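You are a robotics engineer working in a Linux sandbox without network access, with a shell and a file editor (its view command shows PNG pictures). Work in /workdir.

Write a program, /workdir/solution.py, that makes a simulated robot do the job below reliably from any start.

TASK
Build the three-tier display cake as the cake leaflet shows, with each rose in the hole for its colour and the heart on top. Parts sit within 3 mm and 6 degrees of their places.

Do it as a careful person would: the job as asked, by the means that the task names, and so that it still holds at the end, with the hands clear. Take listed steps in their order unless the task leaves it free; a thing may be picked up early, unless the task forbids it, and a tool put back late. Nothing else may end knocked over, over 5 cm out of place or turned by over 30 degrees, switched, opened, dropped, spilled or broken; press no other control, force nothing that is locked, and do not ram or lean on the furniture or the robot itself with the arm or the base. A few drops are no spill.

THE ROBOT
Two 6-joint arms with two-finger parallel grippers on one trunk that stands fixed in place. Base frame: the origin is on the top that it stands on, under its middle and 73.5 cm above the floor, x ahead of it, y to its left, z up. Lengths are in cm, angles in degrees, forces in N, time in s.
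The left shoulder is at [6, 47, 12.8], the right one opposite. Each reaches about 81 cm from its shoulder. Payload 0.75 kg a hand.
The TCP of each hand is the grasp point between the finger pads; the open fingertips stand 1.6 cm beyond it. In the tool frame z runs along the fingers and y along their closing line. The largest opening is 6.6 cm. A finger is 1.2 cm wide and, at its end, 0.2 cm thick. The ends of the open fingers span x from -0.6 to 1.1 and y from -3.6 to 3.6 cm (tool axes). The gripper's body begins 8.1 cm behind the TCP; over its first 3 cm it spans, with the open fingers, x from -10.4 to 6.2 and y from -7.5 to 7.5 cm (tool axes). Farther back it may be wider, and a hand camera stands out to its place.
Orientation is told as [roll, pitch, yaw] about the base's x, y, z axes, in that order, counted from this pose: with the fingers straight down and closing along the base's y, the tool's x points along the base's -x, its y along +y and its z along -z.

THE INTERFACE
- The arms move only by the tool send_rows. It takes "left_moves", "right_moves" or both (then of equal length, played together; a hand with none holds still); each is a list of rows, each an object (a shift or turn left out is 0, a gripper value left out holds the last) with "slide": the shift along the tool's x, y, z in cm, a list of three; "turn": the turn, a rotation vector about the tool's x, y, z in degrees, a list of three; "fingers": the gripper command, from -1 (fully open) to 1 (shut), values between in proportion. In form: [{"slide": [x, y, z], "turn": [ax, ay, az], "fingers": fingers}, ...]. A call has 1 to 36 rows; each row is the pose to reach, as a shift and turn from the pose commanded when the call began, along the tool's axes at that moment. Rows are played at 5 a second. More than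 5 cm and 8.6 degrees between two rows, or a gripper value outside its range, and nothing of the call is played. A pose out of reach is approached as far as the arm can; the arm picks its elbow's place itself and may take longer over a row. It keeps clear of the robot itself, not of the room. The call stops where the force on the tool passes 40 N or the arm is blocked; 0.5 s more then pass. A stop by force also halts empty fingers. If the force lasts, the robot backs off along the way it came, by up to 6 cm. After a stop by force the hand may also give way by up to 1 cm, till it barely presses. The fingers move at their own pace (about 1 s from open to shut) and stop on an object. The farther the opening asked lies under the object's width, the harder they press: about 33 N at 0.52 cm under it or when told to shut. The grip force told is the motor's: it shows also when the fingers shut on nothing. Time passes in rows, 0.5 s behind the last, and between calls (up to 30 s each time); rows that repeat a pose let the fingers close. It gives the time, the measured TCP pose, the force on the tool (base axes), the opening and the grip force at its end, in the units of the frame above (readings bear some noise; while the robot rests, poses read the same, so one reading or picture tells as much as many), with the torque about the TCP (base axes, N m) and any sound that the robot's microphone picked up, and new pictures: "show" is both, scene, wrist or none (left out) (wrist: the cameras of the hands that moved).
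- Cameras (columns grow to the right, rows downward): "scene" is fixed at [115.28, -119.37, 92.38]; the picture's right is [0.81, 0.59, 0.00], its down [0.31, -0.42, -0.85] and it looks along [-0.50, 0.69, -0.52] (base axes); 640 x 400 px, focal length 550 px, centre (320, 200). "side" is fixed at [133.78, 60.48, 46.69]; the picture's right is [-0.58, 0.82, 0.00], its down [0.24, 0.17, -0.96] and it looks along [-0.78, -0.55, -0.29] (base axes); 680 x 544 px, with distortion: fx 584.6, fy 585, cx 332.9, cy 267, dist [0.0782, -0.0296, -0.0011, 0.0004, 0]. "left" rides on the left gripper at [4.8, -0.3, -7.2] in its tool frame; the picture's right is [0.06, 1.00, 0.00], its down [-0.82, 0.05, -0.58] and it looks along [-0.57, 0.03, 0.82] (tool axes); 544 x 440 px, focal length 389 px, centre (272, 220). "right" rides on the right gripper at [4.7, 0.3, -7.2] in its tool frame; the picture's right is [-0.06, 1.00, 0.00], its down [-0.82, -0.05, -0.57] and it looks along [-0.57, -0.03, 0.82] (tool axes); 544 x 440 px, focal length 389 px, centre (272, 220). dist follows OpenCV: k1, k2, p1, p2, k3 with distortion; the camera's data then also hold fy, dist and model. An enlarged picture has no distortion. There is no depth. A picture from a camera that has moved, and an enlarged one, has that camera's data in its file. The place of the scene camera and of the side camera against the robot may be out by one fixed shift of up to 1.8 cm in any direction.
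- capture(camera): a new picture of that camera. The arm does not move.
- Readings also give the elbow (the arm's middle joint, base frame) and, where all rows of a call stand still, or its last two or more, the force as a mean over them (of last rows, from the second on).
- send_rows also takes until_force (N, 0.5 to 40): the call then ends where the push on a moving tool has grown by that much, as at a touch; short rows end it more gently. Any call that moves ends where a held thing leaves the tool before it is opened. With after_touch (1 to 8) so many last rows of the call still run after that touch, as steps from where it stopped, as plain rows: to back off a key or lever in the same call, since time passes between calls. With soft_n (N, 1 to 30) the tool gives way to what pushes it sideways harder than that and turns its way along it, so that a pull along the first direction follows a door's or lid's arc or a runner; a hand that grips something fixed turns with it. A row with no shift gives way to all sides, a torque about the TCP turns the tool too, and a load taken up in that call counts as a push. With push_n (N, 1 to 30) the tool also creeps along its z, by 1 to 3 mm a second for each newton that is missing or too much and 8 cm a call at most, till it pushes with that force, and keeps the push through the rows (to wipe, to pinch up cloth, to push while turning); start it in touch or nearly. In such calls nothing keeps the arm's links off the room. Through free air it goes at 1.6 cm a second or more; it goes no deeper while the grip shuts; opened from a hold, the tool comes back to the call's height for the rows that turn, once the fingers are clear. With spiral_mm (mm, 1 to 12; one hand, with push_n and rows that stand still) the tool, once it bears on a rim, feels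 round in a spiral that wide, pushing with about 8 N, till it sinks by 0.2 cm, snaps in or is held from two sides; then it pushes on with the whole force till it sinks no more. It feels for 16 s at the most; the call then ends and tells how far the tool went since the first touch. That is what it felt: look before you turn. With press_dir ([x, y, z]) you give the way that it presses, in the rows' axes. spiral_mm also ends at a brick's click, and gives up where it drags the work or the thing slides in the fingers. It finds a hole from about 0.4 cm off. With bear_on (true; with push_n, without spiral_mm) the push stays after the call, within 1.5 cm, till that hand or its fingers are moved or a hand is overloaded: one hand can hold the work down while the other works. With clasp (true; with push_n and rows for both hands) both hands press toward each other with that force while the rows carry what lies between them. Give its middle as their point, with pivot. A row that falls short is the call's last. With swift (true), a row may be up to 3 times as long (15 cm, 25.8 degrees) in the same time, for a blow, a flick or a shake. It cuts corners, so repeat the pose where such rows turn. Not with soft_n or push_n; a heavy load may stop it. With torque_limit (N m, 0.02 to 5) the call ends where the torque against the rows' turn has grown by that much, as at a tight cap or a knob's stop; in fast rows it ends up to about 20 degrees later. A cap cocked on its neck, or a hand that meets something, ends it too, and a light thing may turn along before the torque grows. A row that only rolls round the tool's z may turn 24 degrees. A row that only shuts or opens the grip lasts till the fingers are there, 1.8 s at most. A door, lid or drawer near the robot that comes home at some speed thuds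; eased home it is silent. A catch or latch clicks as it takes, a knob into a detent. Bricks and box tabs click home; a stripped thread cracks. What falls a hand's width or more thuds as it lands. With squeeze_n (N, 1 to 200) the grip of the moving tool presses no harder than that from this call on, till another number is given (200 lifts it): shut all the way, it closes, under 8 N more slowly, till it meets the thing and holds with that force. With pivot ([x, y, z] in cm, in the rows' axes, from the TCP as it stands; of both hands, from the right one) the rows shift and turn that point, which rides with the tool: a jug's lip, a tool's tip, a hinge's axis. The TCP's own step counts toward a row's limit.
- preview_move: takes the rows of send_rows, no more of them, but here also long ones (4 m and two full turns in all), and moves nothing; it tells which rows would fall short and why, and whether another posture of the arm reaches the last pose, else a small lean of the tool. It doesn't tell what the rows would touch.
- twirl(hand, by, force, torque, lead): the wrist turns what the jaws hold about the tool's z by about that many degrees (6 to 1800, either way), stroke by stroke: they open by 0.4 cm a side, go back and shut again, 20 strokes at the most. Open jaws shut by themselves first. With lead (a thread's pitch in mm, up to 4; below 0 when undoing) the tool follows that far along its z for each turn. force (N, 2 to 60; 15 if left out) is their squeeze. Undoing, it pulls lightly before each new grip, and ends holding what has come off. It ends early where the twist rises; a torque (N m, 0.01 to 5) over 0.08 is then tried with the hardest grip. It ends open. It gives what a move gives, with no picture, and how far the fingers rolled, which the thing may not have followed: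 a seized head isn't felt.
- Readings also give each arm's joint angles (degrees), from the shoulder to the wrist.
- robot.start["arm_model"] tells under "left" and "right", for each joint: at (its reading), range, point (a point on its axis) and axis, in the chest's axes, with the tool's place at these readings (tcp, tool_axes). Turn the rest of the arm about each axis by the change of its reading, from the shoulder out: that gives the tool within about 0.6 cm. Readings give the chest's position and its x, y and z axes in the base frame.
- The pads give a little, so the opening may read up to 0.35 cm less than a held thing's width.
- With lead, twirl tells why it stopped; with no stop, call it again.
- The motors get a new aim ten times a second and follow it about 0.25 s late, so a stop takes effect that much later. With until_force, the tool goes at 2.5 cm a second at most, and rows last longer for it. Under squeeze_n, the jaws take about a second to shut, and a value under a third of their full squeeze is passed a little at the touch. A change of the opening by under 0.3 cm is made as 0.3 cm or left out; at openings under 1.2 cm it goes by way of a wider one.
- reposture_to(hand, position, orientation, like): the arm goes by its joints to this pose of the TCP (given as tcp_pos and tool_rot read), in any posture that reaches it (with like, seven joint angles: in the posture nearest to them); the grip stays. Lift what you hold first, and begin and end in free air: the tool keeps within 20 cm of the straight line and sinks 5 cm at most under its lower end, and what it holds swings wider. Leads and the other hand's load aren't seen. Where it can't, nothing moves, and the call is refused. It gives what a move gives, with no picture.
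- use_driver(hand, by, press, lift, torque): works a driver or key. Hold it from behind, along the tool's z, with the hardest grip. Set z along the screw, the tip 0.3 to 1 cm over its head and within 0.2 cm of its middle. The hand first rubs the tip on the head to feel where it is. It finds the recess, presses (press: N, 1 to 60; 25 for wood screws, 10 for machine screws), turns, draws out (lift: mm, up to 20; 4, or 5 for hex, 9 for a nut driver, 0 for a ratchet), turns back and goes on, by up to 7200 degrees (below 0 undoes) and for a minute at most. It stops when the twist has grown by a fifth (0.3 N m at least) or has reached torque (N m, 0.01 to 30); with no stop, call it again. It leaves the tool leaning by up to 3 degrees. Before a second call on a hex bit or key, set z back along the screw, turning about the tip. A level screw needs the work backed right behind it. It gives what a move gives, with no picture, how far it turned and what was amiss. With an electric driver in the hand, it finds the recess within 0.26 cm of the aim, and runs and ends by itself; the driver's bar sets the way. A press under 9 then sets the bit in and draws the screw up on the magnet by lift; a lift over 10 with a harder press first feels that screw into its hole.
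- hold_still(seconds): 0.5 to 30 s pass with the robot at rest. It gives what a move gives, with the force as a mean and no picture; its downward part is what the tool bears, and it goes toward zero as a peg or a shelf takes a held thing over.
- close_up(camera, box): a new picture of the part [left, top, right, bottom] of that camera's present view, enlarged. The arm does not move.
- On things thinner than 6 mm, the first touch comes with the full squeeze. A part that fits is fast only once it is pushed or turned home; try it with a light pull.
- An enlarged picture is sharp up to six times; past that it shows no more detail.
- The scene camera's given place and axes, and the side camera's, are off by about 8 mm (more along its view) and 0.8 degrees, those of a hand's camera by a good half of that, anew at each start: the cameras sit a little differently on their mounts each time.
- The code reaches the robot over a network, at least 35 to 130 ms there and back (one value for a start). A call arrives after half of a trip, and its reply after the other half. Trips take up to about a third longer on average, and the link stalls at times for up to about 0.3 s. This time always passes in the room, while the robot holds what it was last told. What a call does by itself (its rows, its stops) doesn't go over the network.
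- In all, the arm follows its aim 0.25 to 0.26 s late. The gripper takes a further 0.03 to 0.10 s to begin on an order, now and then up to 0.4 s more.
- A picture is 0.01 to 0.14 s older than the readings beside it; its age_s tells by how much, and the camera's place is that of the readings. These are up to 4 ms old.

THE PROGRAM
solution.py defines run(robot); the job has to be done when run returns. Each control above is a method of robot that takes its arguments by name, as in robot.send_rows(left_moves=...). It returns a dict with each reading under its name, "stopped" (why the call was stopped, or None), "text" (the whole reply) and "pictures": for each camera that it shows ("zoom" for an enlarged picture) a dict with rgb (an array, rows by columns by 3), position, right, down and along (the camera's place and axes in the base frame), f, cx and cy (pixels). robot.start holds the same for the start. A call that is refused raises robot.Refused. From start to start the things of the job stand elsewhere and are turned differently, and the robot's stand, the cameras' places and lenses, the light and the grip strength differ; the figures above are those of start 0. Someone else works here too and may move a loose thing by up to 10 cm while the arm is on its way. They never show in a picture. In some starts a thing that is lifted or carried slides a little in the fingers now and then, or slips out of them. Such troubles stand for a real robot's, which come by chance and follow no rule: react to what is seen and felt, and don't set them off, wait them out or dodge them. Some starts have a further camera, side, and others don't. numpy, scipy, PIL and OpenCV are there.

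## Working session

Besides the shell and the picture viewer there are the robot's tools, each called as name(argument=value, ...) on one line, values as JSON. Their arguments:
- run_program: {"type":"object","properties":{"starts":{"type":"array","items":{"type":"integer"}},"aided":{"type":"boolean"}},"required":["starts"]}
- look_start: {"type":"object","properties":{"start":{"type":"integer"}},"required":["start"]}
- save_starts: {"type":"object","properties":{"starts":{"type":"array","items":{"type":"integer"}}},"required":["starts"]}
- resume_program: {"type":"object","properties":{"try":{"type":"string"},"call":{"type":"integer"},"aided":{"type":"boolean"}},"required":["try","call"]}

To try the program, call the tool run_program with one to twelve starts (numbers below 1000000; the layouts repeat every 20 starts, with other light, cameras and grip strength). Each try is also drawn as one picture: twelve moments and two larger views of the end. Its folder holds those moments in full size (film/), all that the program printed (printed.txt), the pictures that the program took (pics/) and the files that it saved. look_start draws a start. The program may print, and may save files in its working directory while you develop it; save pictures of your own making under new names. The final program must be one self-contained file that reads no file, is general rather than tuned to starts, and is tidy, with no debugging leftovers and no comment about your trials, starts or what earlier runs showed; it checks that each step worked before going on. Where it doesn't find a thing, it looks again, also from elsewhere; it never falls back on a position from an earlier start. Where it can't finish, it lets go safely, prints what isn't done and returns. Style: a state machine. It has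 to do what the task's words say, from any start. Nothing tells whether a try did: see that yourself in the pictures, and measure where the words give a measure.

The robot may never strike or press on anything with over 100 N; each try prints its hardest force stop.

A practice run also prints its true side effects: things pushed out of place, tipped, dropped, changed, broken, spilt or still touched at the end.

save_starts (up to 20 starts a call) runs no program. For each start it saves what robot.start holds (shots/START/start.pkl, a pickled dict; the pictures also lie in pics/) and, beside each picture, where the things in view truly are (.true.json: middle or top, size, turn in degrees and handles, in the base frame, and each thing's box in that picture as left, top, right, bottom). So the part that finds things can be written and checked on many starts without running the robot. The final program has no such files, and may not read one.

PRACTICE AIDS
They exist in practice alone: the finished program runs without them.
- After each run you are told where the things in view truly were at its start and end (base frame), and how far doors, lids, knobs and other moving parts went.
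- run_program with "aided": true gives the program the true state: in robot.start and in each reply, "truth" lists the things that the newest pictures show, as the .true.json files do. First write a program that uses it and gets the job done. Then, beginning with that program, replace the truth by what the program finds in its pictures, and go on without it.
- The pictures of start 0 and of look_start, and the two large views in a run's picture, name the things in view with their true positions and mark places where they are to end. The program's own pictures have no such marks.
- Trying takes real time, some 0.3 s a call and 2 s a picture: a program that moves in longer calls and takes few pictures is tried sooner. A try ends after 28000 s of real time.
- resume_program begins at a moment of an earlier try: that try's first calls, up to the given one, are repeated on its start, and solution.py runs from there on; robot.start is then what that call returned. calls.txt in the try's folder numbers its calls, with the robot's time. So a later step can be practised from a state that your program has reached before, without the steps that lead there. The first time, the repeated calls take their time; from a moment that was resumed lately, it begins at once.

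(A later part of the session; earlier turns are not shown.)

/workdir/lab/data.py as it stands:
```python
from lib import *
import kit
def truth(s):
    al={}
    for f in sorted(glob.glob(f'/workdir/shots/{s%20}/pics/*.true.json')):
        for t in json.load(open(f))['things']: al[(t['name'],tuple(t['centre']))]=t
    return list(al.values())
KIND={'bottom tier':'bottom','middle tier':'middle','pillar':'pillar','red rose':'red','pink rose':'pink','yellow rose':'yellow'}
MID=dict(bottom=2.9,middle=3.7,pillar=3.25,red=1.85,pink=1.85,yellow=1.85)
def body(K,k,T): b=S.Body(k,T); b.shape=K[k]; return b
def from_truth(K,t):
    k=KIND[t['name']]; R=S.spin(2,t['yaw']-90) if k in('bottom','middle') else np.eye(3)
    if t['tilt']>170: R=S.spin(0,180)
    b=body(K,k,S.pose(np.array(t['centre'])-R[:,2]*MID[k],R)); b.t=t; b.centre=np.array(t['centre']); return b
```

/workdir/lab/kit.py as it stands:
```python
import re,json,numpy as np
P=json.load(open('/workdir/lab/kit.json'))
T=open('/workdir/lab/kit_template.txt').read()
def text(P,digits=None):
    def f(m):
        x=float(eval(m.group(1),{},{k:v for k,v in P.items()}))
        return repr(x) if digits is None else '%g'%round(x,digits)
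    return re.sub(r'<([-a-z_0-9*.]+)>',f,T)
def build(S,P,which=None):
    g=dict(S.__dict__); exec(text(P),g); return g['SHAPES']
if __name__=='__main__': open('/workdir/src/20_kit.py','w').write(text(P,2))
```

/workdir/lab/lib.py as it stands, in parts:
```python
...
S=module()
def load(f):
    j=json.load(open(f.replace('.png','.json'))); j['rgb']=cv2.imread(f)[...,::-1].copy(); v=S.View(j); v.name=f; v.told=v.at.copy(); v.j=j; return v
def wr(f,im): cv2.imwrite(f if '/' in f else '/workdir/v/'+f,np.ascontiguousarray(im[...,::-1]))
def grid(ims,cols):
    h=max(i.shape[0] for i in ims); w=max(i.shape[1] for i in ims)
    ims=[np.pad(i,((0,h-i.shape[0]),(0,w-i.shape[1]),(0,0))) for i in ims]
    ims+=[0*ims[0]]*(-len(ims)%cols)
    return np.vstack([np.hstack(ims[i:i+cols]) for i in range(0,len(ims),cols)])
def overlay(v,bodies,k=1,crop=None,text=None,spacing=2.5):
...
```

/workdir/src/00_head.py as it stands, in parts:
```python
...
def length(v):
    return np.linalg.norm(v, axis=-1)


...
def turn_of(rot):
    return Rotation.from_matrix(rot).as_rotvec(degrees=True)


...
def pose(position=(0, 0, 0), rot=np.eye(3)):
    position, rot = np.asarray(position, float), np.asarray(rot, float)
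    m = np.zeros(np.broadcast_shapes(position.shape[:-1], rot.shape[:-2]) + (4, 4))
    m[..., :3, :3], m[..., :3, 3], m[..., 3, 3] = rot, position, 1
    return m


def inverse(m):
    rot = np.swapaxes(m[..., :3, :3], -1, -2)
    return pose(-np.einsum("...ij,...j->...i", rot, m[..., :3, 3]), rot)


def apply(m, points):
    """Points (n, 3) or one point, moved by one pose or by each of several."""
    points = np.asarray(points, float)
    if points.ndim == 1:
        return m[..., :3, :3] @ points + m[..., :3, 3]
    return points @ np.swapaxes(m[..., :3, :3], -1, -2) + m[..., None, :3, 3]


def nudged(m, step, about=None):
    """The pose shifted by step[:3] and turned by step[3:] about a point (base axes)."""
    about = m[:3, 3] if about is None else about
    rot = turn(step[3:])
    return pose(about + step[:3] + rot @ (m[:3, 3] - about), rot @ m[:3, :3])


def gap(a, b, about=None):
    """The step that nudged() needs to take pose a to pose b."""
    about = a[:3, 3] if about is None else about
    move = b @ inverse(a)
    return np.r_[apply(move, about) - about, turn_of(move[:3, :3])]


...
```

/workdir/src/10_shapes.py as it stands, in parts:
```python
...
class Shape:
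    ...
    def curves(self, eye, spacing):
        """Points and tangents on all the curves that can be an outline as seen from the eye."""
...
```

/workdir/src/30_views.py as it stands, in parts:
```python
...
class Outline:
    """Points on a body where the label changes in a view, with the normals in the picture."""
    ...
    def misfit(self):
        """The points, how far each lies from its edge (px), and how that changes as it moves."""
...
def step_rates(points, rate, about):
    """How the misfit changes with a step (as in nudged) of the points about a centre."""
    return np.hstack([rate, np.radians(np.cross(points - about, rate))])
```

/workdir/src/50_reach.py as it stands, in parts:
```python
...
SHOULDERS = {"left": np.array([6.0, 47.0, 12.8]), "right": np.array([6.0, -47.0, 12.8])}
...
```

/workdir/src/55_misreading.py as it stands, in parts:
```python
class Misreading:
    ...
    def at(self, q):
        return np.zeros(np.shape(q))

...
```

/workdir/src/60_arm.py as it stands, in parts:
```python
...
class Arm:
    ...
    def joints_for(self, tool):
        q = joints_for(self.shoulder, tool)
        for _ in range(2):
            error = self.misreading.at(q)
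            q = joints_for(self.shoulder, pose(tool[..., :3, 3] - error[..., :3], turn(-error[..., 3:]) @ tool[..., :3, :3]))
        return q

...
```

run_program(starts=[11,12,13,14,15,16,17,18,19], aided=true)

```text
start 11: the program ran to its end; ended at 135 s after 66 calls; force stops 0; side effects: none; picture: runs/011_start11/film.png
truly, at the start (base frame, cm): bottom tier middle [42.5, -2.5, 4.1], turned 90.0 degrees; pillar middle [39.1, -15.8, 4.5], turned -112.0 degrees; pillar middle [47.8, -39.8, 4.5], turned -106.0 degrees; pillar middle [62.9, -23.9, 4.5], turned 47.0 degrees; pillar middle [41.0, -39.6, 2.8], turned 177.0 degrees; pillar middle [40.9, -18.4, 2.2], turned -78.0 degrees; red rose middle [58.4, -10.8, 3.0], turned -100.0 degrees; red rose middle [30.3, -36.8, 1.8], turned -19.0 degrees; middle tier middle [37.4, 17.8, 4.9], turned 95.0 degrees; red rose middle [49.9, 11.9, 3.0], turned 13.0 degrees; pink rose middle [46.5, -18.9, 3.0], turned 148.0 degrees; pink rose middle [59.6, -33.6, 3.0], turned 156.0 degrees; pillar middle [61.6, -6.4, 4.5], turned -51.0 degrees; pink rose middle [57.7, 20.7, 3.0], turned 28.0 degrees; yellow rose middle [57.9, -41.2, 1.8], turned 158.0 degrees; yellow rose middle [64.7, -11.0, 1.8], turned 27.0 degrees
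truly, at the end (base frame, cm): bottom tier middle [42.5, -2.5, 4.1], turned 90.0 degrees; pillar middle [39.1, -15.8, 4.5], turned -112.0 degrees; pillar middle [47.8, -39.8, 4.5], turned -106.0 degrees; pillar middle [62.9, -23.9, 4.5], turned 47.0 degrees; pillar middle [41.0, -39.6, 2.8], turned 177.0 degrees; pillar middle [40.9, -18.4, 2.2], turned -78.0 degrees; red rose middle [58.4, -10.8, 3.0], turned -100.0 degrees; red rose middle [30.3, -36.8, 1.8], turned -19.0 degrees; middle tier middle [37.4, 17.8, 4.9], turned 95.0 degrees; red rose middle [49.9, 11.9, 3.0], turned 13.0 degrees; pink rose middle [46.5, -18.9, 3.0], turned 148.0 degrees; pink rose middle [59.6, -33.6, 3.0], turned 156.0 degrees; pillar middle [61.6, -6.4, 4.5], turned -51.0 degrees; pink rose middle [57.7, 20.7, 3.0], turned 28.0 degrees; yellow rose middle [57.9, -41.2, 1.8], turned 158.0 degrees; yellow rose middle [64.7, -11.0, 1.8], turned 27.0 degrees
cpu 3.050451007 calls 67

start 12: the program ran to its end; ended at 133 s after 67 calls; force stops 0; side effects: none; picture: runs/011_start12/film.png
truly, at the start (base frame, cm): bottom tier middle [42.5, 2.5, 4.1], turned 90.0 degrees; pillar middle [31.2, -31.1, 4.5], turned -29.0 degrees; pillar middle [47.6, -35.0, 4.5], turned -69.0 degrees; pillar middle [61.4, -25.8, 4.5], turned -1.0 degrees; pillar middle [63.6, -18.8, 4.5], turned 15.0 degrees; pillar middle [41.3, -34.0, 4.5], turned 22.0 degrees; red rose middle [62.0, -14.2, 3.0], turned -89.0 degrees; red rose middle [61.2, -33.4, 3.0], turned 165.0 degrees; middle tier middle [41.5, 23.6, 4.9], turned 92.0 degrees; red rose middle [59.7, 11.3, 3.0], turned -120.0 degrees; pink rose middle [32.6, -18.2, 3.0], turned 13.0 degrees; pink rose middle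 [51.5, -22.5, 2.9], turned -161.0 degrees; pillar middle [41.5, -12.8, 4.5], turned -84.0 degrees; pink rose middle [56.1, 35.4, 3.0], turned 82.0 degrees; yellow rose middle [52.2, -14.2, 3.0], turned 41.0 degrees; yellow rose middle [57.2, -9.4, 3.0], turned 176.0 degrees
truly, at the end (base frame, cm): bottom tier middle [42.5, 2.5, 4.1], turned 90.0 degrees; pillar middle [31.2, -31.1, 4.5], turned -29.0 degrees; pillar middle [47.6, -35.0, 4.5], turned -69.0 degrees; pillar middle [61.4, -25.8, 4.5], turned -1.0 degrees; pillar middle [63.6, -18.8, 4.5], turned 15.0 degrees; pillar middle [41.3, -34.0, 4.5], turned 22.0 degrees; red rose middle [62.0, -14.2, 3.0], turned -89.0 degrees; red rose middle [61.2, -33.4, 3.0], turned 165.0 degrees; middle tier middle [41.5, 23.6, 4.9], turned 92.0 degrees; red rose middle [59.7, 11.3, 3.0], turned -120.0 degrees; pink rose middle [32.6, -18.2, 3.0], turned 13.0 degrees; pink rose middle [51.5, -22.5, 2.9], turned -161.0 degrees; pillar middle [41.5, -12.8, 4.5], turned -84.0 degrees; pink rose middle [56.1, 35.4, 3.0], turned 82.0 degrees; yellow rose middle [52.2, -14.2, 3.0], turned 41.0 degrees; yellow rose middle [57.2, -9.4, 3.0], turned 176.0 degrees
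cpu 2.904527029 calls 68

start 13: the program ran to its end; ended at 126 s after 60 calls; force stops 0; side effects: none; picture: runs/011_start13/film.png
truly, at the start (base frame, cm): bottom tier middle [42.5, -2.5, 4.1], turned 90.0 degrees; pillar middle [57.5, -3.6, 4.5], turned 23.0 degrees; pillar middle [46.4, -21.7, 4.5], turned 145.0 degrees; pillar middle [62.1, -23.3, 2.2], turned -90.0 degrees; pillar middle [41.9, -50.6, 1.0], turned -84.0 degrees; pillar middle [60.5, -33.0, 4.5], turned 39.0 degrees; red rose middle [38.8, -23.9, 2.6], turned 161.0 degrees; red rose middle [52.2, -28.7, 3.0], turned -144.0 degrees; middle tier middle [38.5, 18.3, 4.9], turned 80.0 degrees; red rose middle [58.7, 9.3, 3.0], turned 65.0 degrees; pink rose middle [33.0, -25.3, 3.0], turned 148.0 degrees; pink rose middle [61.7, -1.9, 3.0], turned 168.0 degrees; pillar middle [51.5, -19.1, 4.5], turned 28.0 degrees; pink rose middle [63.2, -10.7, 3.0], turned -70.0 degrees; yellow rose middle [41.8, -19.0, 3.0], turned 122.0 degrees; yellow rose middle [57.9, -9.3, 3.0], turned -98.0 degrees
truly, at the end (base frame, cm): bottom tier middle [42.5, -2.5, 4.1], turned 90.0 degrees; pillar middle [57.5, -3.6, 4.5], turned 23.0 degrees; pillar middle [46.4, -21.7, 4.5], turned 145.0 degrees; pillar middle [62.1, -23.3, 2.2], turned -90.0 degrees; pillar middle [41.9, -50.6, 1.0], turned -84.0 degrees; pillar middle [60.5, -33.0, 4.5], turned 39.0 degrees; red rose middle [38.8, -23.9, 2.6], turned 161.0 degrees; red rose middle [52.2, -28.7, 3.0], turned -144.0 degrees; middle tier middle [38.5, 18.3, 4.9], turned 80.0 degrees; red rose middle [58.7, 9.3, 3.0], turned 65.0 degrees; pink rose middle [33.0, -25.3, 3.0], turned 148.0 degrees; pink rose middle [61.7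, -1.9, 3.0], turned 168.0 degrees; pillar middle [51.5, -19.1, 4.5], turned 28.0 degrees; pink rose middle [63.2, -10.7, 3.0], turned -70.0 degrees; yellow rose middle [41.8, -19.0, 3.0], turned 122.0 degrees; yellow rose middle [57.9, -9.3, 3.0], turned -98.0 degrees
cpu 2.586993102 calls 61

start 14: the program ran to its end; ended at 117 s after 58 calls; force stops 0; side effects: none; picture: runs/011_start14/film.png
truly, at the start (base frame, cm): bottom tier middle [47.5, 2.5, 4.1], turned 90.0 degrees; pillar middle [33.5, -23.2, 1.4], turned 109.0 degrees; pillar middle [65.9, -4.8, 4.5], turned 61.0 degrees; pillar middle [54.3, -35.4, 4.5], turned 166.0 degrees; pillar middle [37.6, -16.7, 4.5], turned 73.0 degrees; pillar middle [64.0, -15.8, 4.5], turned 151.0 degrees; red rose middle [38.0, -12.6, 3.0], turned -105.0 degrees; red rose middle [54.9, -14.6, 3.0], turned 80.0 degrees; middle tier middle [43.5, 22.5, 4.9], turned 90.0 degrees; red rose middle [61.2, 32.7, 3.0], turned 120.0 degrees; pink rose middle [49.4, -14.7, 3.0], turned -72.0 degrees; pink rose middle [64.8, -21.2, 3.0], turned 30.0 degrees; pillar middle [45.5, -19.7, 4.1], turned -38.0 degrees; pink rose middle [63.5, 6.6, 3.0], turned 117.0 degrees; yellow rose middle [29.1, -31.2, 1.8], turned 33.0 degrees; yellow rose middle [50.4, -31.3, 2.3], turned -73.0 degrees
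truly, at the end (base frame, cm): bottom tier middle [47.5, 2.5, 4.1], turned 90.0 degrees; pillar middle [33.5, -23.2, 1.4], turned 109.0 degrees; pillar middle [65.9, -4.8, 4.5], turned 61.0 degrees; pillar middle [54.3, -35.4, 4.5], turned 166.0 degrees; pillar middle [37.6, -16.7, 4.5], turned 73.0 degrees; pillar middle [64.0, -15.8, 4.5], turned 151.0 degrees; red rose middle [38.0, -12.6, 3.0], turned -105.0 degrees; red rose middle [54.9, -14.6, 3.0], turned 80.0 degrees; middle tier middle [43.5, 22.5, 4.9], turned 90.0 degrees; red rose middle [61.2, 32.7, 3.0], turned 120.0 degrees; pink rose middle [49.4, -14.7, 3.0], turned -72.0 degrees; pink rose middle [64.8, -21.2, 3.0], turned 30.0 degrees; pillar middle [45.5, -19.7, 4.1], turned -38.0 degrees; pink rose middle [63.5, 6.6, 3.0], turned 117.0 degrees; yellow rose middle [29.1, -31.2, 1.8], turned 33.0 degrees; yellow rose middle [50.4, -31.3, 2.3], turned -73.0 degrees
cpu 2.772312783 calls 59

start 15: the program ran to its end; ended at 114 s after 60 calls; force stops 0; side effects: none; picture: runs/011_start15/film.png
truly, at the start (base frame, cm): bottom tier middle [53.3, -4.6, 4.1], turned -50.0 degrees; pillar middle [33.6, -9.9, 4.5], turned 141.0 degrees; pillar middle [31.6, -29.2, 3.3], turned 171.0 degrees; pillar middle [33.7, -20.3, 4.5], turned 67.0 degrees; pillar middle [30.1, -36.5, 1.4], turned 137.0 degrees; pillar middle [48.5, -37.8, 4.5], turned -71.0 degrees; red rose middle [54.2, -40.4, 1.8], turned -44.0 degrees; red rose middle [62.3, -30.9, 3.0], turned 104.0 degrees; middle tier middle [40.2, 18.0, 4.9], turned 90.0 degrees; red rose middle [64.0, 33.0, 3.0], turned -111.0 degrees; pink rose middle [63.1, -25.9, 3.0], turned 18.0 degrees; pink rose middle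 [63.0, -38.8, 3.0], turned -80.0 degrees; pillar middle [34.7, -3.5, 4.5], turned 51.0 degrees; pink rose middle [61.6, 28.0, 3.0], turned -130.0 degrees; yellow rose middle [46.8, -32.8, 2.3], turned -92.0 degrees; yellow rose middle [52.8, -34.9, 3.0], turned 14.0 degrees
truly, at the end (base frame, cm): bottom tier middle [53.3, -4.6, 4.1], turned -50.0 degrees; pillar middle [33.6, -9.9, 4.5], turned 141.0 degrees; pillar middle [31.6, -29.2, 3.3], turned 171.0 degrees; pillar middle [33.7, -20.3, 4.5], turned 67.0 degrees; pillar middle [30.1, -36.5, 1.4], turned 137.0 degrees; pillar middle [48.5, -37.8, 4.5], turned -71.0 degrees; red rose middle [54.2, -40.4, 1.8], turned -44.0 degrees; red rose middle [62.3, -30.9, 3.0], turned 104.0 degrees; middle tier middle [40.2, 18.0, 4.9], turned 90.0 degrees; red rose middle [64.0, 33.0, 3.0], turned -111.0 degrees; pink rose middle [63.1, -25.9, 3.0], turned 18.0 degrees; pink rose middle [63.0, -38.8, 3.0], turned -80.0 degrees; pillar middle [34.7, -3.5, 4.5], turned 51.0 degrees; pink rose middle [61.6, 28.0, 3.0], turned -130.0 degrees; yellow rose middle [46.8, -32.8, 2.3], turned -92.0 degrees; yellow rose middle [52.8, -34.9, 3.0], turned 14.0 degrees
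cpu 2.757423648 calls 61

start 16: the program ran to its end; ended at 115 s after 63 calls; force stops 0; side effects: none; picture: runs/011_start16/film.png
truly, at the start (base frame, cm): bottom tier middle [47.5, 2.5, 4.1], turned 90.0 degrees; pillar middle [45.3, -35.3, 4.5], turned -35.0 degrees; pillar middle [64.7, -20.0, 4.5], turned 126.0 degrees; pillar middle [44.0, -30.9, 4.5], turned 84.0 degrees; pillar middle [37.2, -36.4, 3.3], turned 119.0 degrees; pillar middle [61.2, -13.9, 4.5], turned -92.0 degrees; red rose middle [41.7, -13.6, 3.0], turned 126.0 degrees; red rose middle [37.9, -22.7, 3.0], turned 149.0 degrees; middle tier middle [43.5, 22.5, 4.9], turned 90.0 degrees; red rose middle [50.3, 40.3, 3.0], turned 90.0 degrees; pink rose middle [68.9, -32.5, 3.0], turned -79.0 degrees; pink rose middle [65.0, 7.3, 3.0], turned 60.0 degrees; pillar middle [37.9, -10.5, 4.5], turned -175.0 degrees; pink rose middle [68.1, 29.8, 3.0], turned -117.0 degrees; yellow rose middle [36.4, -30.8, 3.0], turned 24.0 degrees; yellow rose middle [45.0, -11.4, 3.0], turned 52.0 degrees
truly, at the end (base frame, cm): bottom tier middle [47.5, 2.5, 4.1], turned 90.0 degrees; pillar middle [45.3, -35.3, 4.5], turned -35.0 degrees; pillar middle [64.7, -20.0, 4.5], turned 126.0 degrees; pillar middle [44.0, -30.9, 4.5], turned 84.0 degrees; pillar middle [37.2, -36.4, 3.3], turned 119.0 degrees; pillar middle [61.2, -13.9, 4.5], turned -92.0 degrees; red rose middle [41.7, -13.6, 3.0], turned 126.0 degrees; red rose middle [37.9, -22.7, 3.0], turned 149.0 degrees; middle tier middle [43.5, 22.5, 4.9], turned 90.0 degrees; red rose middle [50.3, 40.3, 3.0], turned 90.0 degrees; pink rose middle [68.9, -32.5, 3.0], turned -79.0 degrees; pink rose middle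 [65.0, 7.3, 3.0], turned 60.0 degrees; pillar middle [37.9, -10.5, 4.5], turned -175.0 degrees; pink rose middle [68.1, 29.8, 3.0], turned -117.0 degrees; yellow rose middle [36.4, -30.8, 3.0], turned 24.0 degrees; yellow rose middle [45.0, -11.4, 3.0], turned 52.0 degrees
cpu 2.737475535 calls 64

start 17: the program ran to its end; ended at 115 s after 59 calls; force stops 0; side effects: none; picture: runs/011_start17/film.png
truly, at the start (base frame, cm): bottom tier middle [47.5, 2.5, 4.1], turned 90.0 degrees; pillar middle [51.1, -23.8, 4.5], turned -19.0 degrees; pillar middle [50.5, -41.7, 1.0], turned -179.0 degrees; pillar middle [65.6, -3.4, 4.5], turned 146.0 degrees; pillar middle [36.6, -29.0, 4.5], turned 20.0 degrees; pillar middle [36.5, -23.9, 4.5], turned -10.0 degrees; red rose middle [58.3, -34.4, 3.0], turned 77.0 degrees; red rose middle [65.6, -35.4, 3.0], turned 4.0 degrees; middle tier middle [43.5, 22.5, 4.9], turned 90.0 degrees; red rose middle [67.8, 32.8, 3.0], turned -34.0 degrees; pink rose middle [37.6, -14.5, 3.0], turned -28.0 degrees; pink rose middle [50.7, -15.0, 2.3], turned -84.0 degrees; pillar middle [56.0, -24.5, 4.5], turned 48.0 degrees; pink rose middle [45.5, 39.3, 3.0], turned -172.0 degrees; yellow rose middle [69.5, 3.4, 1.8], turned -104.0 degrees; yellow rose middle [47.2, -13.4, 3.0], turned -43.0 degrees
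truly, at the end (base frame, cm): bottom tier middle [47.5, 2.5, 4.1], turned 90.0 degrees; pillar middle [51.1, -23.8, 4.5], turned -19.0 degrees; pillar middle [50.5, -41.7, 1.0], turned -179.0 degrees; pillar middle [65.6, -3.4, 4.5], turned 146.0 degrees; pillar middle [36.6, -29.0, 4.5], turned 20.0 degrees; pillar middle [36.5, -23.9, 4.5], turned -10.0 degrees; red rose middle [58.3, -34.4, 3.0], turned 77.0 degrees; red rose middle [65.6, -35.4, 3.0], turned 4.0 degrees; middle tier middle [43.5, 22.5, 4.9], turned 90.0 degrees; red rose middle [67.8, 32.8, 3.0], turned -34.0 degrees; pink rose middle [37.6, -14.5, 3.0], turned -28.0 degrees; pink rose middle [50.7, -15.0, 2.3], turned -84.0 degrees; pillar middle [56.0, -24.5, 4.5], turned 48.0 degrees; pink rose middle [45.5, 39.3, 3.0], turned -172.0 degrees; yellow rose middle [69.5, 3.4, 1.8], turned -104.0 degrees; yellow rose middle [47.2, -13.4, 3.0], turned -43.0 degrees
cpu 2.590667102 calls 60

start 18: the program ran to its end; ended at 129 s after 63 calls; force stops 0; side effects: none; picture: runs/011_start18/film.png
truly, at the start (base frame, cm): bottom tier middle [42.5, -2.5, 4.1], turned 90.0 degrees; pillar middle [61.5, -33.6, 4.5], turned -149.0 degrees; pillar middle [62.8, -28.6, 4.5], turned 168.0 degrees; pillar middle [60.1, -1.9, 4.5], turned -93.0 degrees; pillar middle [31.6, -19.5, 4.5], turned 96.0 degrees; pillar middle [59.7, -23.5, 4.5], turned 119.0 degrees; red rose middle [52.0, -25.6, 2.9], turned 170.0 degrees; red rose middle [59.6, -15.9, 3.0], turned 101.0 degrees; middle tier middle [39.8, 18.0, 4.9], turned -162.0 degrees; red rose middle [64.5, 22.8, 1.8], turned 0.0 degrees; pink rose middle [42.8, -18.9, 3.0], turned -18.0 degrees; pink rose middle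 [47.7, -19.6, 3.0], turned -1.0 degrees; pillar middle [34.6, -40.1, 4.5], turned 90.0 degrees; pink rose middle [60.7, 28.6, 3.0], turned -75.0 degrees; yellow rose middle [63.9, -6.7, 3.0], turned 92.0 degrees; yellow rose middle [52.3, -18.6, 3.0], turned -64.0 degrees
truly, at the end (base frame, cm): bottom tier middle [42.5, -2.5, 4.1], turned 90.0 degrees; pillar middle [61.5, -33.6, 4.5], turned -149.0 degrees; pillar middle [62.8, -28.6, 4.5], turned 168.0 degrees; pillar middle [60.1, -1.9, 4.5], turned -93.0 degrees; pillar middle [31.6, -19.5, 4.5], turned 96.0 degrees; pillar middle [59.7, -23.5, 4.5], turned 119.0 degrees; red rose middle [52.0, -25.6, 2.9], turned 170.0 degrees; red rose middle [59.6, -15.9, 3.0], turned 101.0 degrees; middle tier middle [39.8, 18.0, 4.9], turned -162.0 degrees; red rose middle [64.5, 22.8, 1.8], turned 0.0 degrees; pink rose middle [42.8, -18.9, 3.0], turned -18.0 degrees; pink rose middle [47.7, -19.6, 3.0], turned -1.0 degrees; pillar middle [34.6, -40.1, 4.5], turned 90.0 degrees; pink rose middle [60.7, 28.6, 3.0], turned -75.0 degrees; yellow rose middle [63.9, -6.7, 3.0], turned 92.0 degrees; yellow rose middle [52.3, -18.6, 3.0], turned -64.0 degrees
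cpu 2.924676764 calls 64

start 19: the program ran to its end; ended at 119 s after 58 calls; force stops 0; side effects: none; picture: runs/011_start19/film.png
truly, at the start (base frame, cm): bottom tier middle [42.5, -2.5, 4.1], turned 90.0 degrees; pillar middle [35.9, -19.3, 4.5], turned -149.0 degrees; pillar middle [50.3, -28.4, 4.5], turned -64.0 degrees; pillar middle [58.5, -17.5, 4.5], turned -57.0 degrees; pillar middle [49.2, -19.9, 4.5], turned -102.0 degrees; pillar middle [43.6, -16.8, 4.5], turned -52.0 degrees; red rose middle [47.1, -43.0, 1.8], turned 0.0 degrees; red rose middle [32.7, -37.7, 3.0], turned 42.0 degrees; middle tier middle [38.5, 17.5, 4.9], turned 90.0 degrees; red rose middle [60.2, 11.1, 3.0], turned 108.0 degrees; pink rose middle [62.1, -13.4, 3.0], turned 97.0 degrees; pink rose middle [45.9, -24.4, 3.0], turned -173.0 degrees; pillar middle [59.8, -23.8, 4.5], turned -49.0 degrees; pink rose middle [53.3, 15.6, 3.0], turned -118.0 degrees; yellow rose middle [59.7, -37.8, 3.0], turned -44.0 degrees; yellow rose middle [53.7, -39.6, 3.0], turned 1.0 degrees
truly, at the end (base frame, cm): bottom tier middle [42.5, -2.5, 4.1], turned 90.0 degrees; pillar middle [35.9, -19.3, 4.5], turned -149.0 degrees; pillar middle [50.3, -28.4, 4.5], turned -64.0 degrees; pillar middle [58.5, -17.5, 4.5], turned -57.0 degrees; pillar middle [49.2, -19.9, 4.5], turned -102.0 degrees; pillar middle [43.6, -16.8, 4.5], turned -52.0 degrees; red rose middle [47.1, -43.0, 1.8], turned 0.0 degrees; red rose middle [32.7, -37.7, 3.0], turned 42.0 degrees; middle tier middle [38.5, 17.5, 4.9], turned 90.0 degrees; red rose middle [60.2, 11.1, 3.0], turned 108.0 degrees; pink rose middle [62.1, -13.4, 3.0], turned 97.0 degrees; pink rose middle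 [45.9, -24.4, 3.0], turned -173.0 degrees; pillar middle [59.8, -23.8, 4.5], turned -49.0 degrees; pink rose middle [53.3, 15.6, 3.0], turned -118.0 degrees; yellow rose middle [59.7, -37.8, 3.0], turned -44.0 degrees; yellow rose middle [53.7, -39.6, 3.0], turned 1.0 degrees
cpu 2.564193542 calls 59
```

```bash
cd /workdir && cat > lab/runs.py <<'E'
from data import *
def read_pose(d,side): return S.pose(d[side+'_tcp_pos'],S.Rotation.from_euler('xyz',d[side+'_tool_rot'],degrees=True).as_matrix()@S.FINGERS_DOWN)
def views_of(run,pick=None):
    """All pictures of a run with the readings beside them."""
    run=run if run.startswith('/') else '/workdir/runs/'+run
    L=pickle.load(open(run+'/log.pkl','rb')); V=[]; files={}
    for f in sorted(glob.glob(run+'/pics/*.png'),key=lambda f:int(os.path.basename(f).split('_')[0])): files.setdefault(f.split('_')[-1][:-4],[]).append(f)
    if L[0].get('call')!='start':
        for c in('left','right','scene','side'): files[c]=files.get(c,[None])[1:]
    last=None; fixed={}; tr=None
    for i,d in enumerate(L):
        if 'left_tcp_pos' in d: last=d
        tr=d.get('truth',tr)
        for c,p in d['pictures'].items():
            if not files.get(c): continue
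            f=files[c].pop(0)
            cam=c
            if c=='zoom': cam=d.get('args',{}).get('camera','scene')
            if pick and not pick(f,cam): continue
            v=load(f)
            if S.length(v.eye-p['position'])>.05: print('mismatch',f); continue
            v.at=S.pose(p['position'],S.Rotation.from_matrix(np.column_stack([p['right'],p['down'],p['along']])).as_matrix()); v.told=v.at.copy()
            v.cam=cam; v.zoom=c=='zoom'; v.i=i; v.truth=tr; v.reading=last; v.distorted='dist' in p and np.any(p['dist'])
            if cam in('left','right'):
                v.tool=read_pose(last,cam); v.opening=last[cam+'_gripper_width']; v.q=S.joints_for(S.SHOULDERS[cam],v.tool); v.mount=S.inverse(v.tool)@v.told
            V.append(v)
    return V
def finger_bodies(K,w): return [body(K,'finger+',S.pose([0,w/2,0])),body(K,'finger-',S.pose([0,-w/2,0]))]
COLLECTED=sorted(os.path.basename(r) for r in glob.glob('/workdir/runs/0[01][901]_start*') if os.path.basename(r)[:3] in('009','010','011'))
E
cat > lab/fing.py <<'E'
from runs import *
from scipy.spatial import cKDTree
names='f_a f_b f_t f_in f_out f_xa f_xb g_x g_z g_r g_y'.split()
def dark_edges(o,reach):
    v=o.view
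    if not len(o.own): return o
    t=np.arange(-reach-2,reach+2.01,1.); xy=(o.pixels[:,None]+t[None,:,None]*o.normals[:,None]).astype(np.float32)
    pr=cv2.remap(v.lum,xy[...,0].copy(),xy[...,1].copy(),cv2.INTER_LINEAR,borderMode=cv2.BORDER_REPLICATE)
    g=pr[:,2:]-pr[:,:-2]; t=t[1:-1]
    i=np.clip((g*np.exp(-.5*(t/reach)**2)).argmax(1),1,len(t)-2); n=np.arange(len(i))
    a,b,c=g[n,i-1],g[n,i],g[n,i+1]; off=np.clip(.5*(a-c)/(a-2*b+c-1e-6),-1,1)
    o.found=o.pixels+(t[i]+off)[:,None]*o.normals; o.weight=np.clip((b-8)/20,0,1); return o
def system(V,M,K,reach,Kd=None,bulge=True):
    n=6+(len(names) if Kd else 0); H=np.zeros((n,n)); g=np.zeros(n); E=[]
    for v in V:
        v.at=M; B=finger_bodies(K,v.opening)
        for b in B:
            o=dark_edges(S.Outline(b,v,B,8),reach)
            if not len(o.own): continue
            pts,e,r=o.misfit(); near=o.own[:,2]<-4.4; sc=max(.7,.3*reach)*np.where(near,2.5,1)
            w=o.weight/(1+(e/sc)**2)**2/sc**2*np.where(near,.3*bulge,1); J=-S.step_rates(pts,r,M[:3,3]); E.append(np.abs(e[(o.weight>.5)&~near]))
            if Kd:
                eye=S.apply(S.inverse(b.at),v.eye); sp=8*max(S.length(eye-b.shape.middle),.6*b.shape.radius)/v.f
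                A=b.shape.curves(eye,sp)[0]; i=cKDTree(A).query(o.own)[1]; C=[]
                for k in names:
                    A2=Kd[k][b.kind].curves(eye,sp)[0]; d=(A2[cKDTree(A2).query(o.own)[1]]-A[i])/1e-4; d[S.length(d)>5]=0; C.append((d*r).sum(1))
                J=np.column_stack([J,*C])
            H+=J.T@(J*w[:,None]); g+=J.T@(w*e)
    return H,g,np.median(np.concatenate(E))
W=np.diag(1/np.array([.4,.4,.4,.5,.5,.5])**2)
def fit(V,M,K,reaches,bulge):
    for reach in reaches:
        H,g,e=system(V,M,K,reach,bulge=bulge); M=S.nudged(M,-np.linalg.solve(H+W,g-W@S.gap(M,V[0].mount)))
    return M,e
def prep(V):
    for v in V: v.lum=cv2.GaussianBlur(v.rgb.astype(np.float32).mean(2),(0,0),1.)
    return V
if __name__=='__main__':
    P=dict(kit.P); K=kit.build(S,P); G={}
    for r in COLLECTED:
        VV=views_of(r,lambda f,c:c in('left','right'))
        for s in('left','right'):
            V=[v for v in VV if v.cam==s]; V=prep(V[1:5]+V[:1])
            if len(V)<4: continue
            M,e=fit(V,V[0].mount,K,[45,40,30,20,12,8,5],False); G[r,s]=[V,M]
    for reach in(30,20,14,10,7,5,4,4,3):
        Kd={k:kit.build(S,{**P,k:P[k]+1e-4}) for k in names}; Hs=np.eye(len(names))*30; gs=np.zeros(len(names)); back=[]; E=[]
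        for key,(V,M) in G.items():
            H,g,e=system(V,M,K,reach,Kd); E.append(e); H[:6,:6]+=W; g[:6]-=W@S.gap(M,V[0].mount)
            A=np.linalg.solve(H[:6,:6],np.column_stack([g[:6],H[:6,6:]])); Hs+=H[6:,6:]-H[6:,:6]@A[:,1:]; gs+=g[6:]-H[6:,:6]@A[:,0]; back.append((key,A))
        dp=-np.linalg.solve(Hs,gs)
        for key,A in back: G[key][1]=S.nudged(G[key][1],-(A[:,0]+A[:,1:]@dp))
        for k,d in zip(names,dp): P[k]+=float(d)
        K=kit.build(S,P); print(reach,np.median(E).round(2),np.max(E).round(2),np.array([P[k] for k in names]),flush=True)
    for s in('left','right'):
        d=np.array([S.gap(V[0].mount,M) for (r,side),(V,M) in G.items() if side==s]); print(s,'true-told',d.mean(0),d.std(0))
        T=np.array([M for (r,side),(V,M) in G.items() if side==s]); print(' true',T[:,:3,3].mean(0),T[:,:3,3].std(0),np.array([S.turn_of(t[:3,:3]@T[0,:3,:3].T) for t in T]).std(0))
        T=np.array([V[0].mount for (r,side),(V,M) in G.items() if side==s]); print(' told',T[:,:3,3].mean(0),T[:,:3,3].std(0),np.array([S.turn_of(t[:3,:3]@T[0,:3,:3].T) for t in T]).std(0))
    pickle.dump(({k:P[k] for k in names},{k:M for k,(V,M) in G.items()}),open('/workdir/lab/fing.pkl','wb'))
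    ims=[]
    for key in list(G)[::7]:
        V,M=G[key]
        for v in(V[0],V[2]): v.rgb=(255*(v.rgb/255.)**.6).astype(np.uint8); v.at=M; ims.append(overlay(v,finger_bodies(K,v.opening),.8,crop=(0,100,544,440),spacing=6))
    wr('a.png',grid(ims,4))
E
time python3 lab/fing.py
```

```text
30 1.12 6.95 [ 1.05  0.09  0.17  0.55  2.54  2.45 -1.87  2.3  -5.55  1.02  0.38]
20 0.82 2.29 [ 1.06  0.07  0.15  0.6   2.82  2.32 -2.11  2.26 -5.47  1.05  0.4 ]
14 0.22 0.84 [ 1.03  0.04  0.15  0.61  2.88  2.26 -2.18  2.13 -5.36  1.07  0.4 ]
10 0.2 0.4 [ 1.01  0.02  0.16  0.61  2.89  2.23 -2.2   2.01 -5.23  1.07  0.44]
7 0.19 0.29 [ 1.01  0.01  0.16  0.61  2.9   2.23 -2.21  1.92 -5.1   1.06  0.46]
5 0.19 0.28 [ 1.    0.    0.16  0.61  2.9   2.22 -2.22  1.84 -5.    1.06  0.46]
4 0.19 0.28 [ 1.   -0.    0.16  0.61  2.9   2.21 -2.22  1.8  -4.96  1.05  0.48]
4 0.19 0.28 [ 1.    0.    0.16  0.61  2.9   2.21 -2.22  1.78 -4.93  1.05  0.49]
3 0.19 0.28 [ 0.99 -0.    0.16  0.61  2.9   2.21 -2.23  1.76 -4.91  1.05  0.5 ]
left true-told [-0.01  0.09  0.06 -0.16 -0.02 -0.07] [0.31 0.27 0.37 0.33 0.24 0.23]
 true [ 4.8  -0.26 -7.02] [0.31 0.27 0.37] [0.32 0.23 0.21]
 told [ 4.8  -0.34 -7.08] [0.02 0.01 0.02] [0.06 0.06 0.05]
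right true-told [ 0.02 -0.03  0.16  0.09  0.08  0.2 ] [0.43 0.28 0.54 0.21 0.31 0.27]
 true [ 4.96  0.27 -6.99] [0.42 0.28 0.53] [0.22 0.3  0.27]
 told [ 4.94  0.3  -7.14] [0.02 0.01 0.02] [0.06 0.05 0.05]
real	1m10.661s
user	1m1.214s
sys	0m0.664s
```

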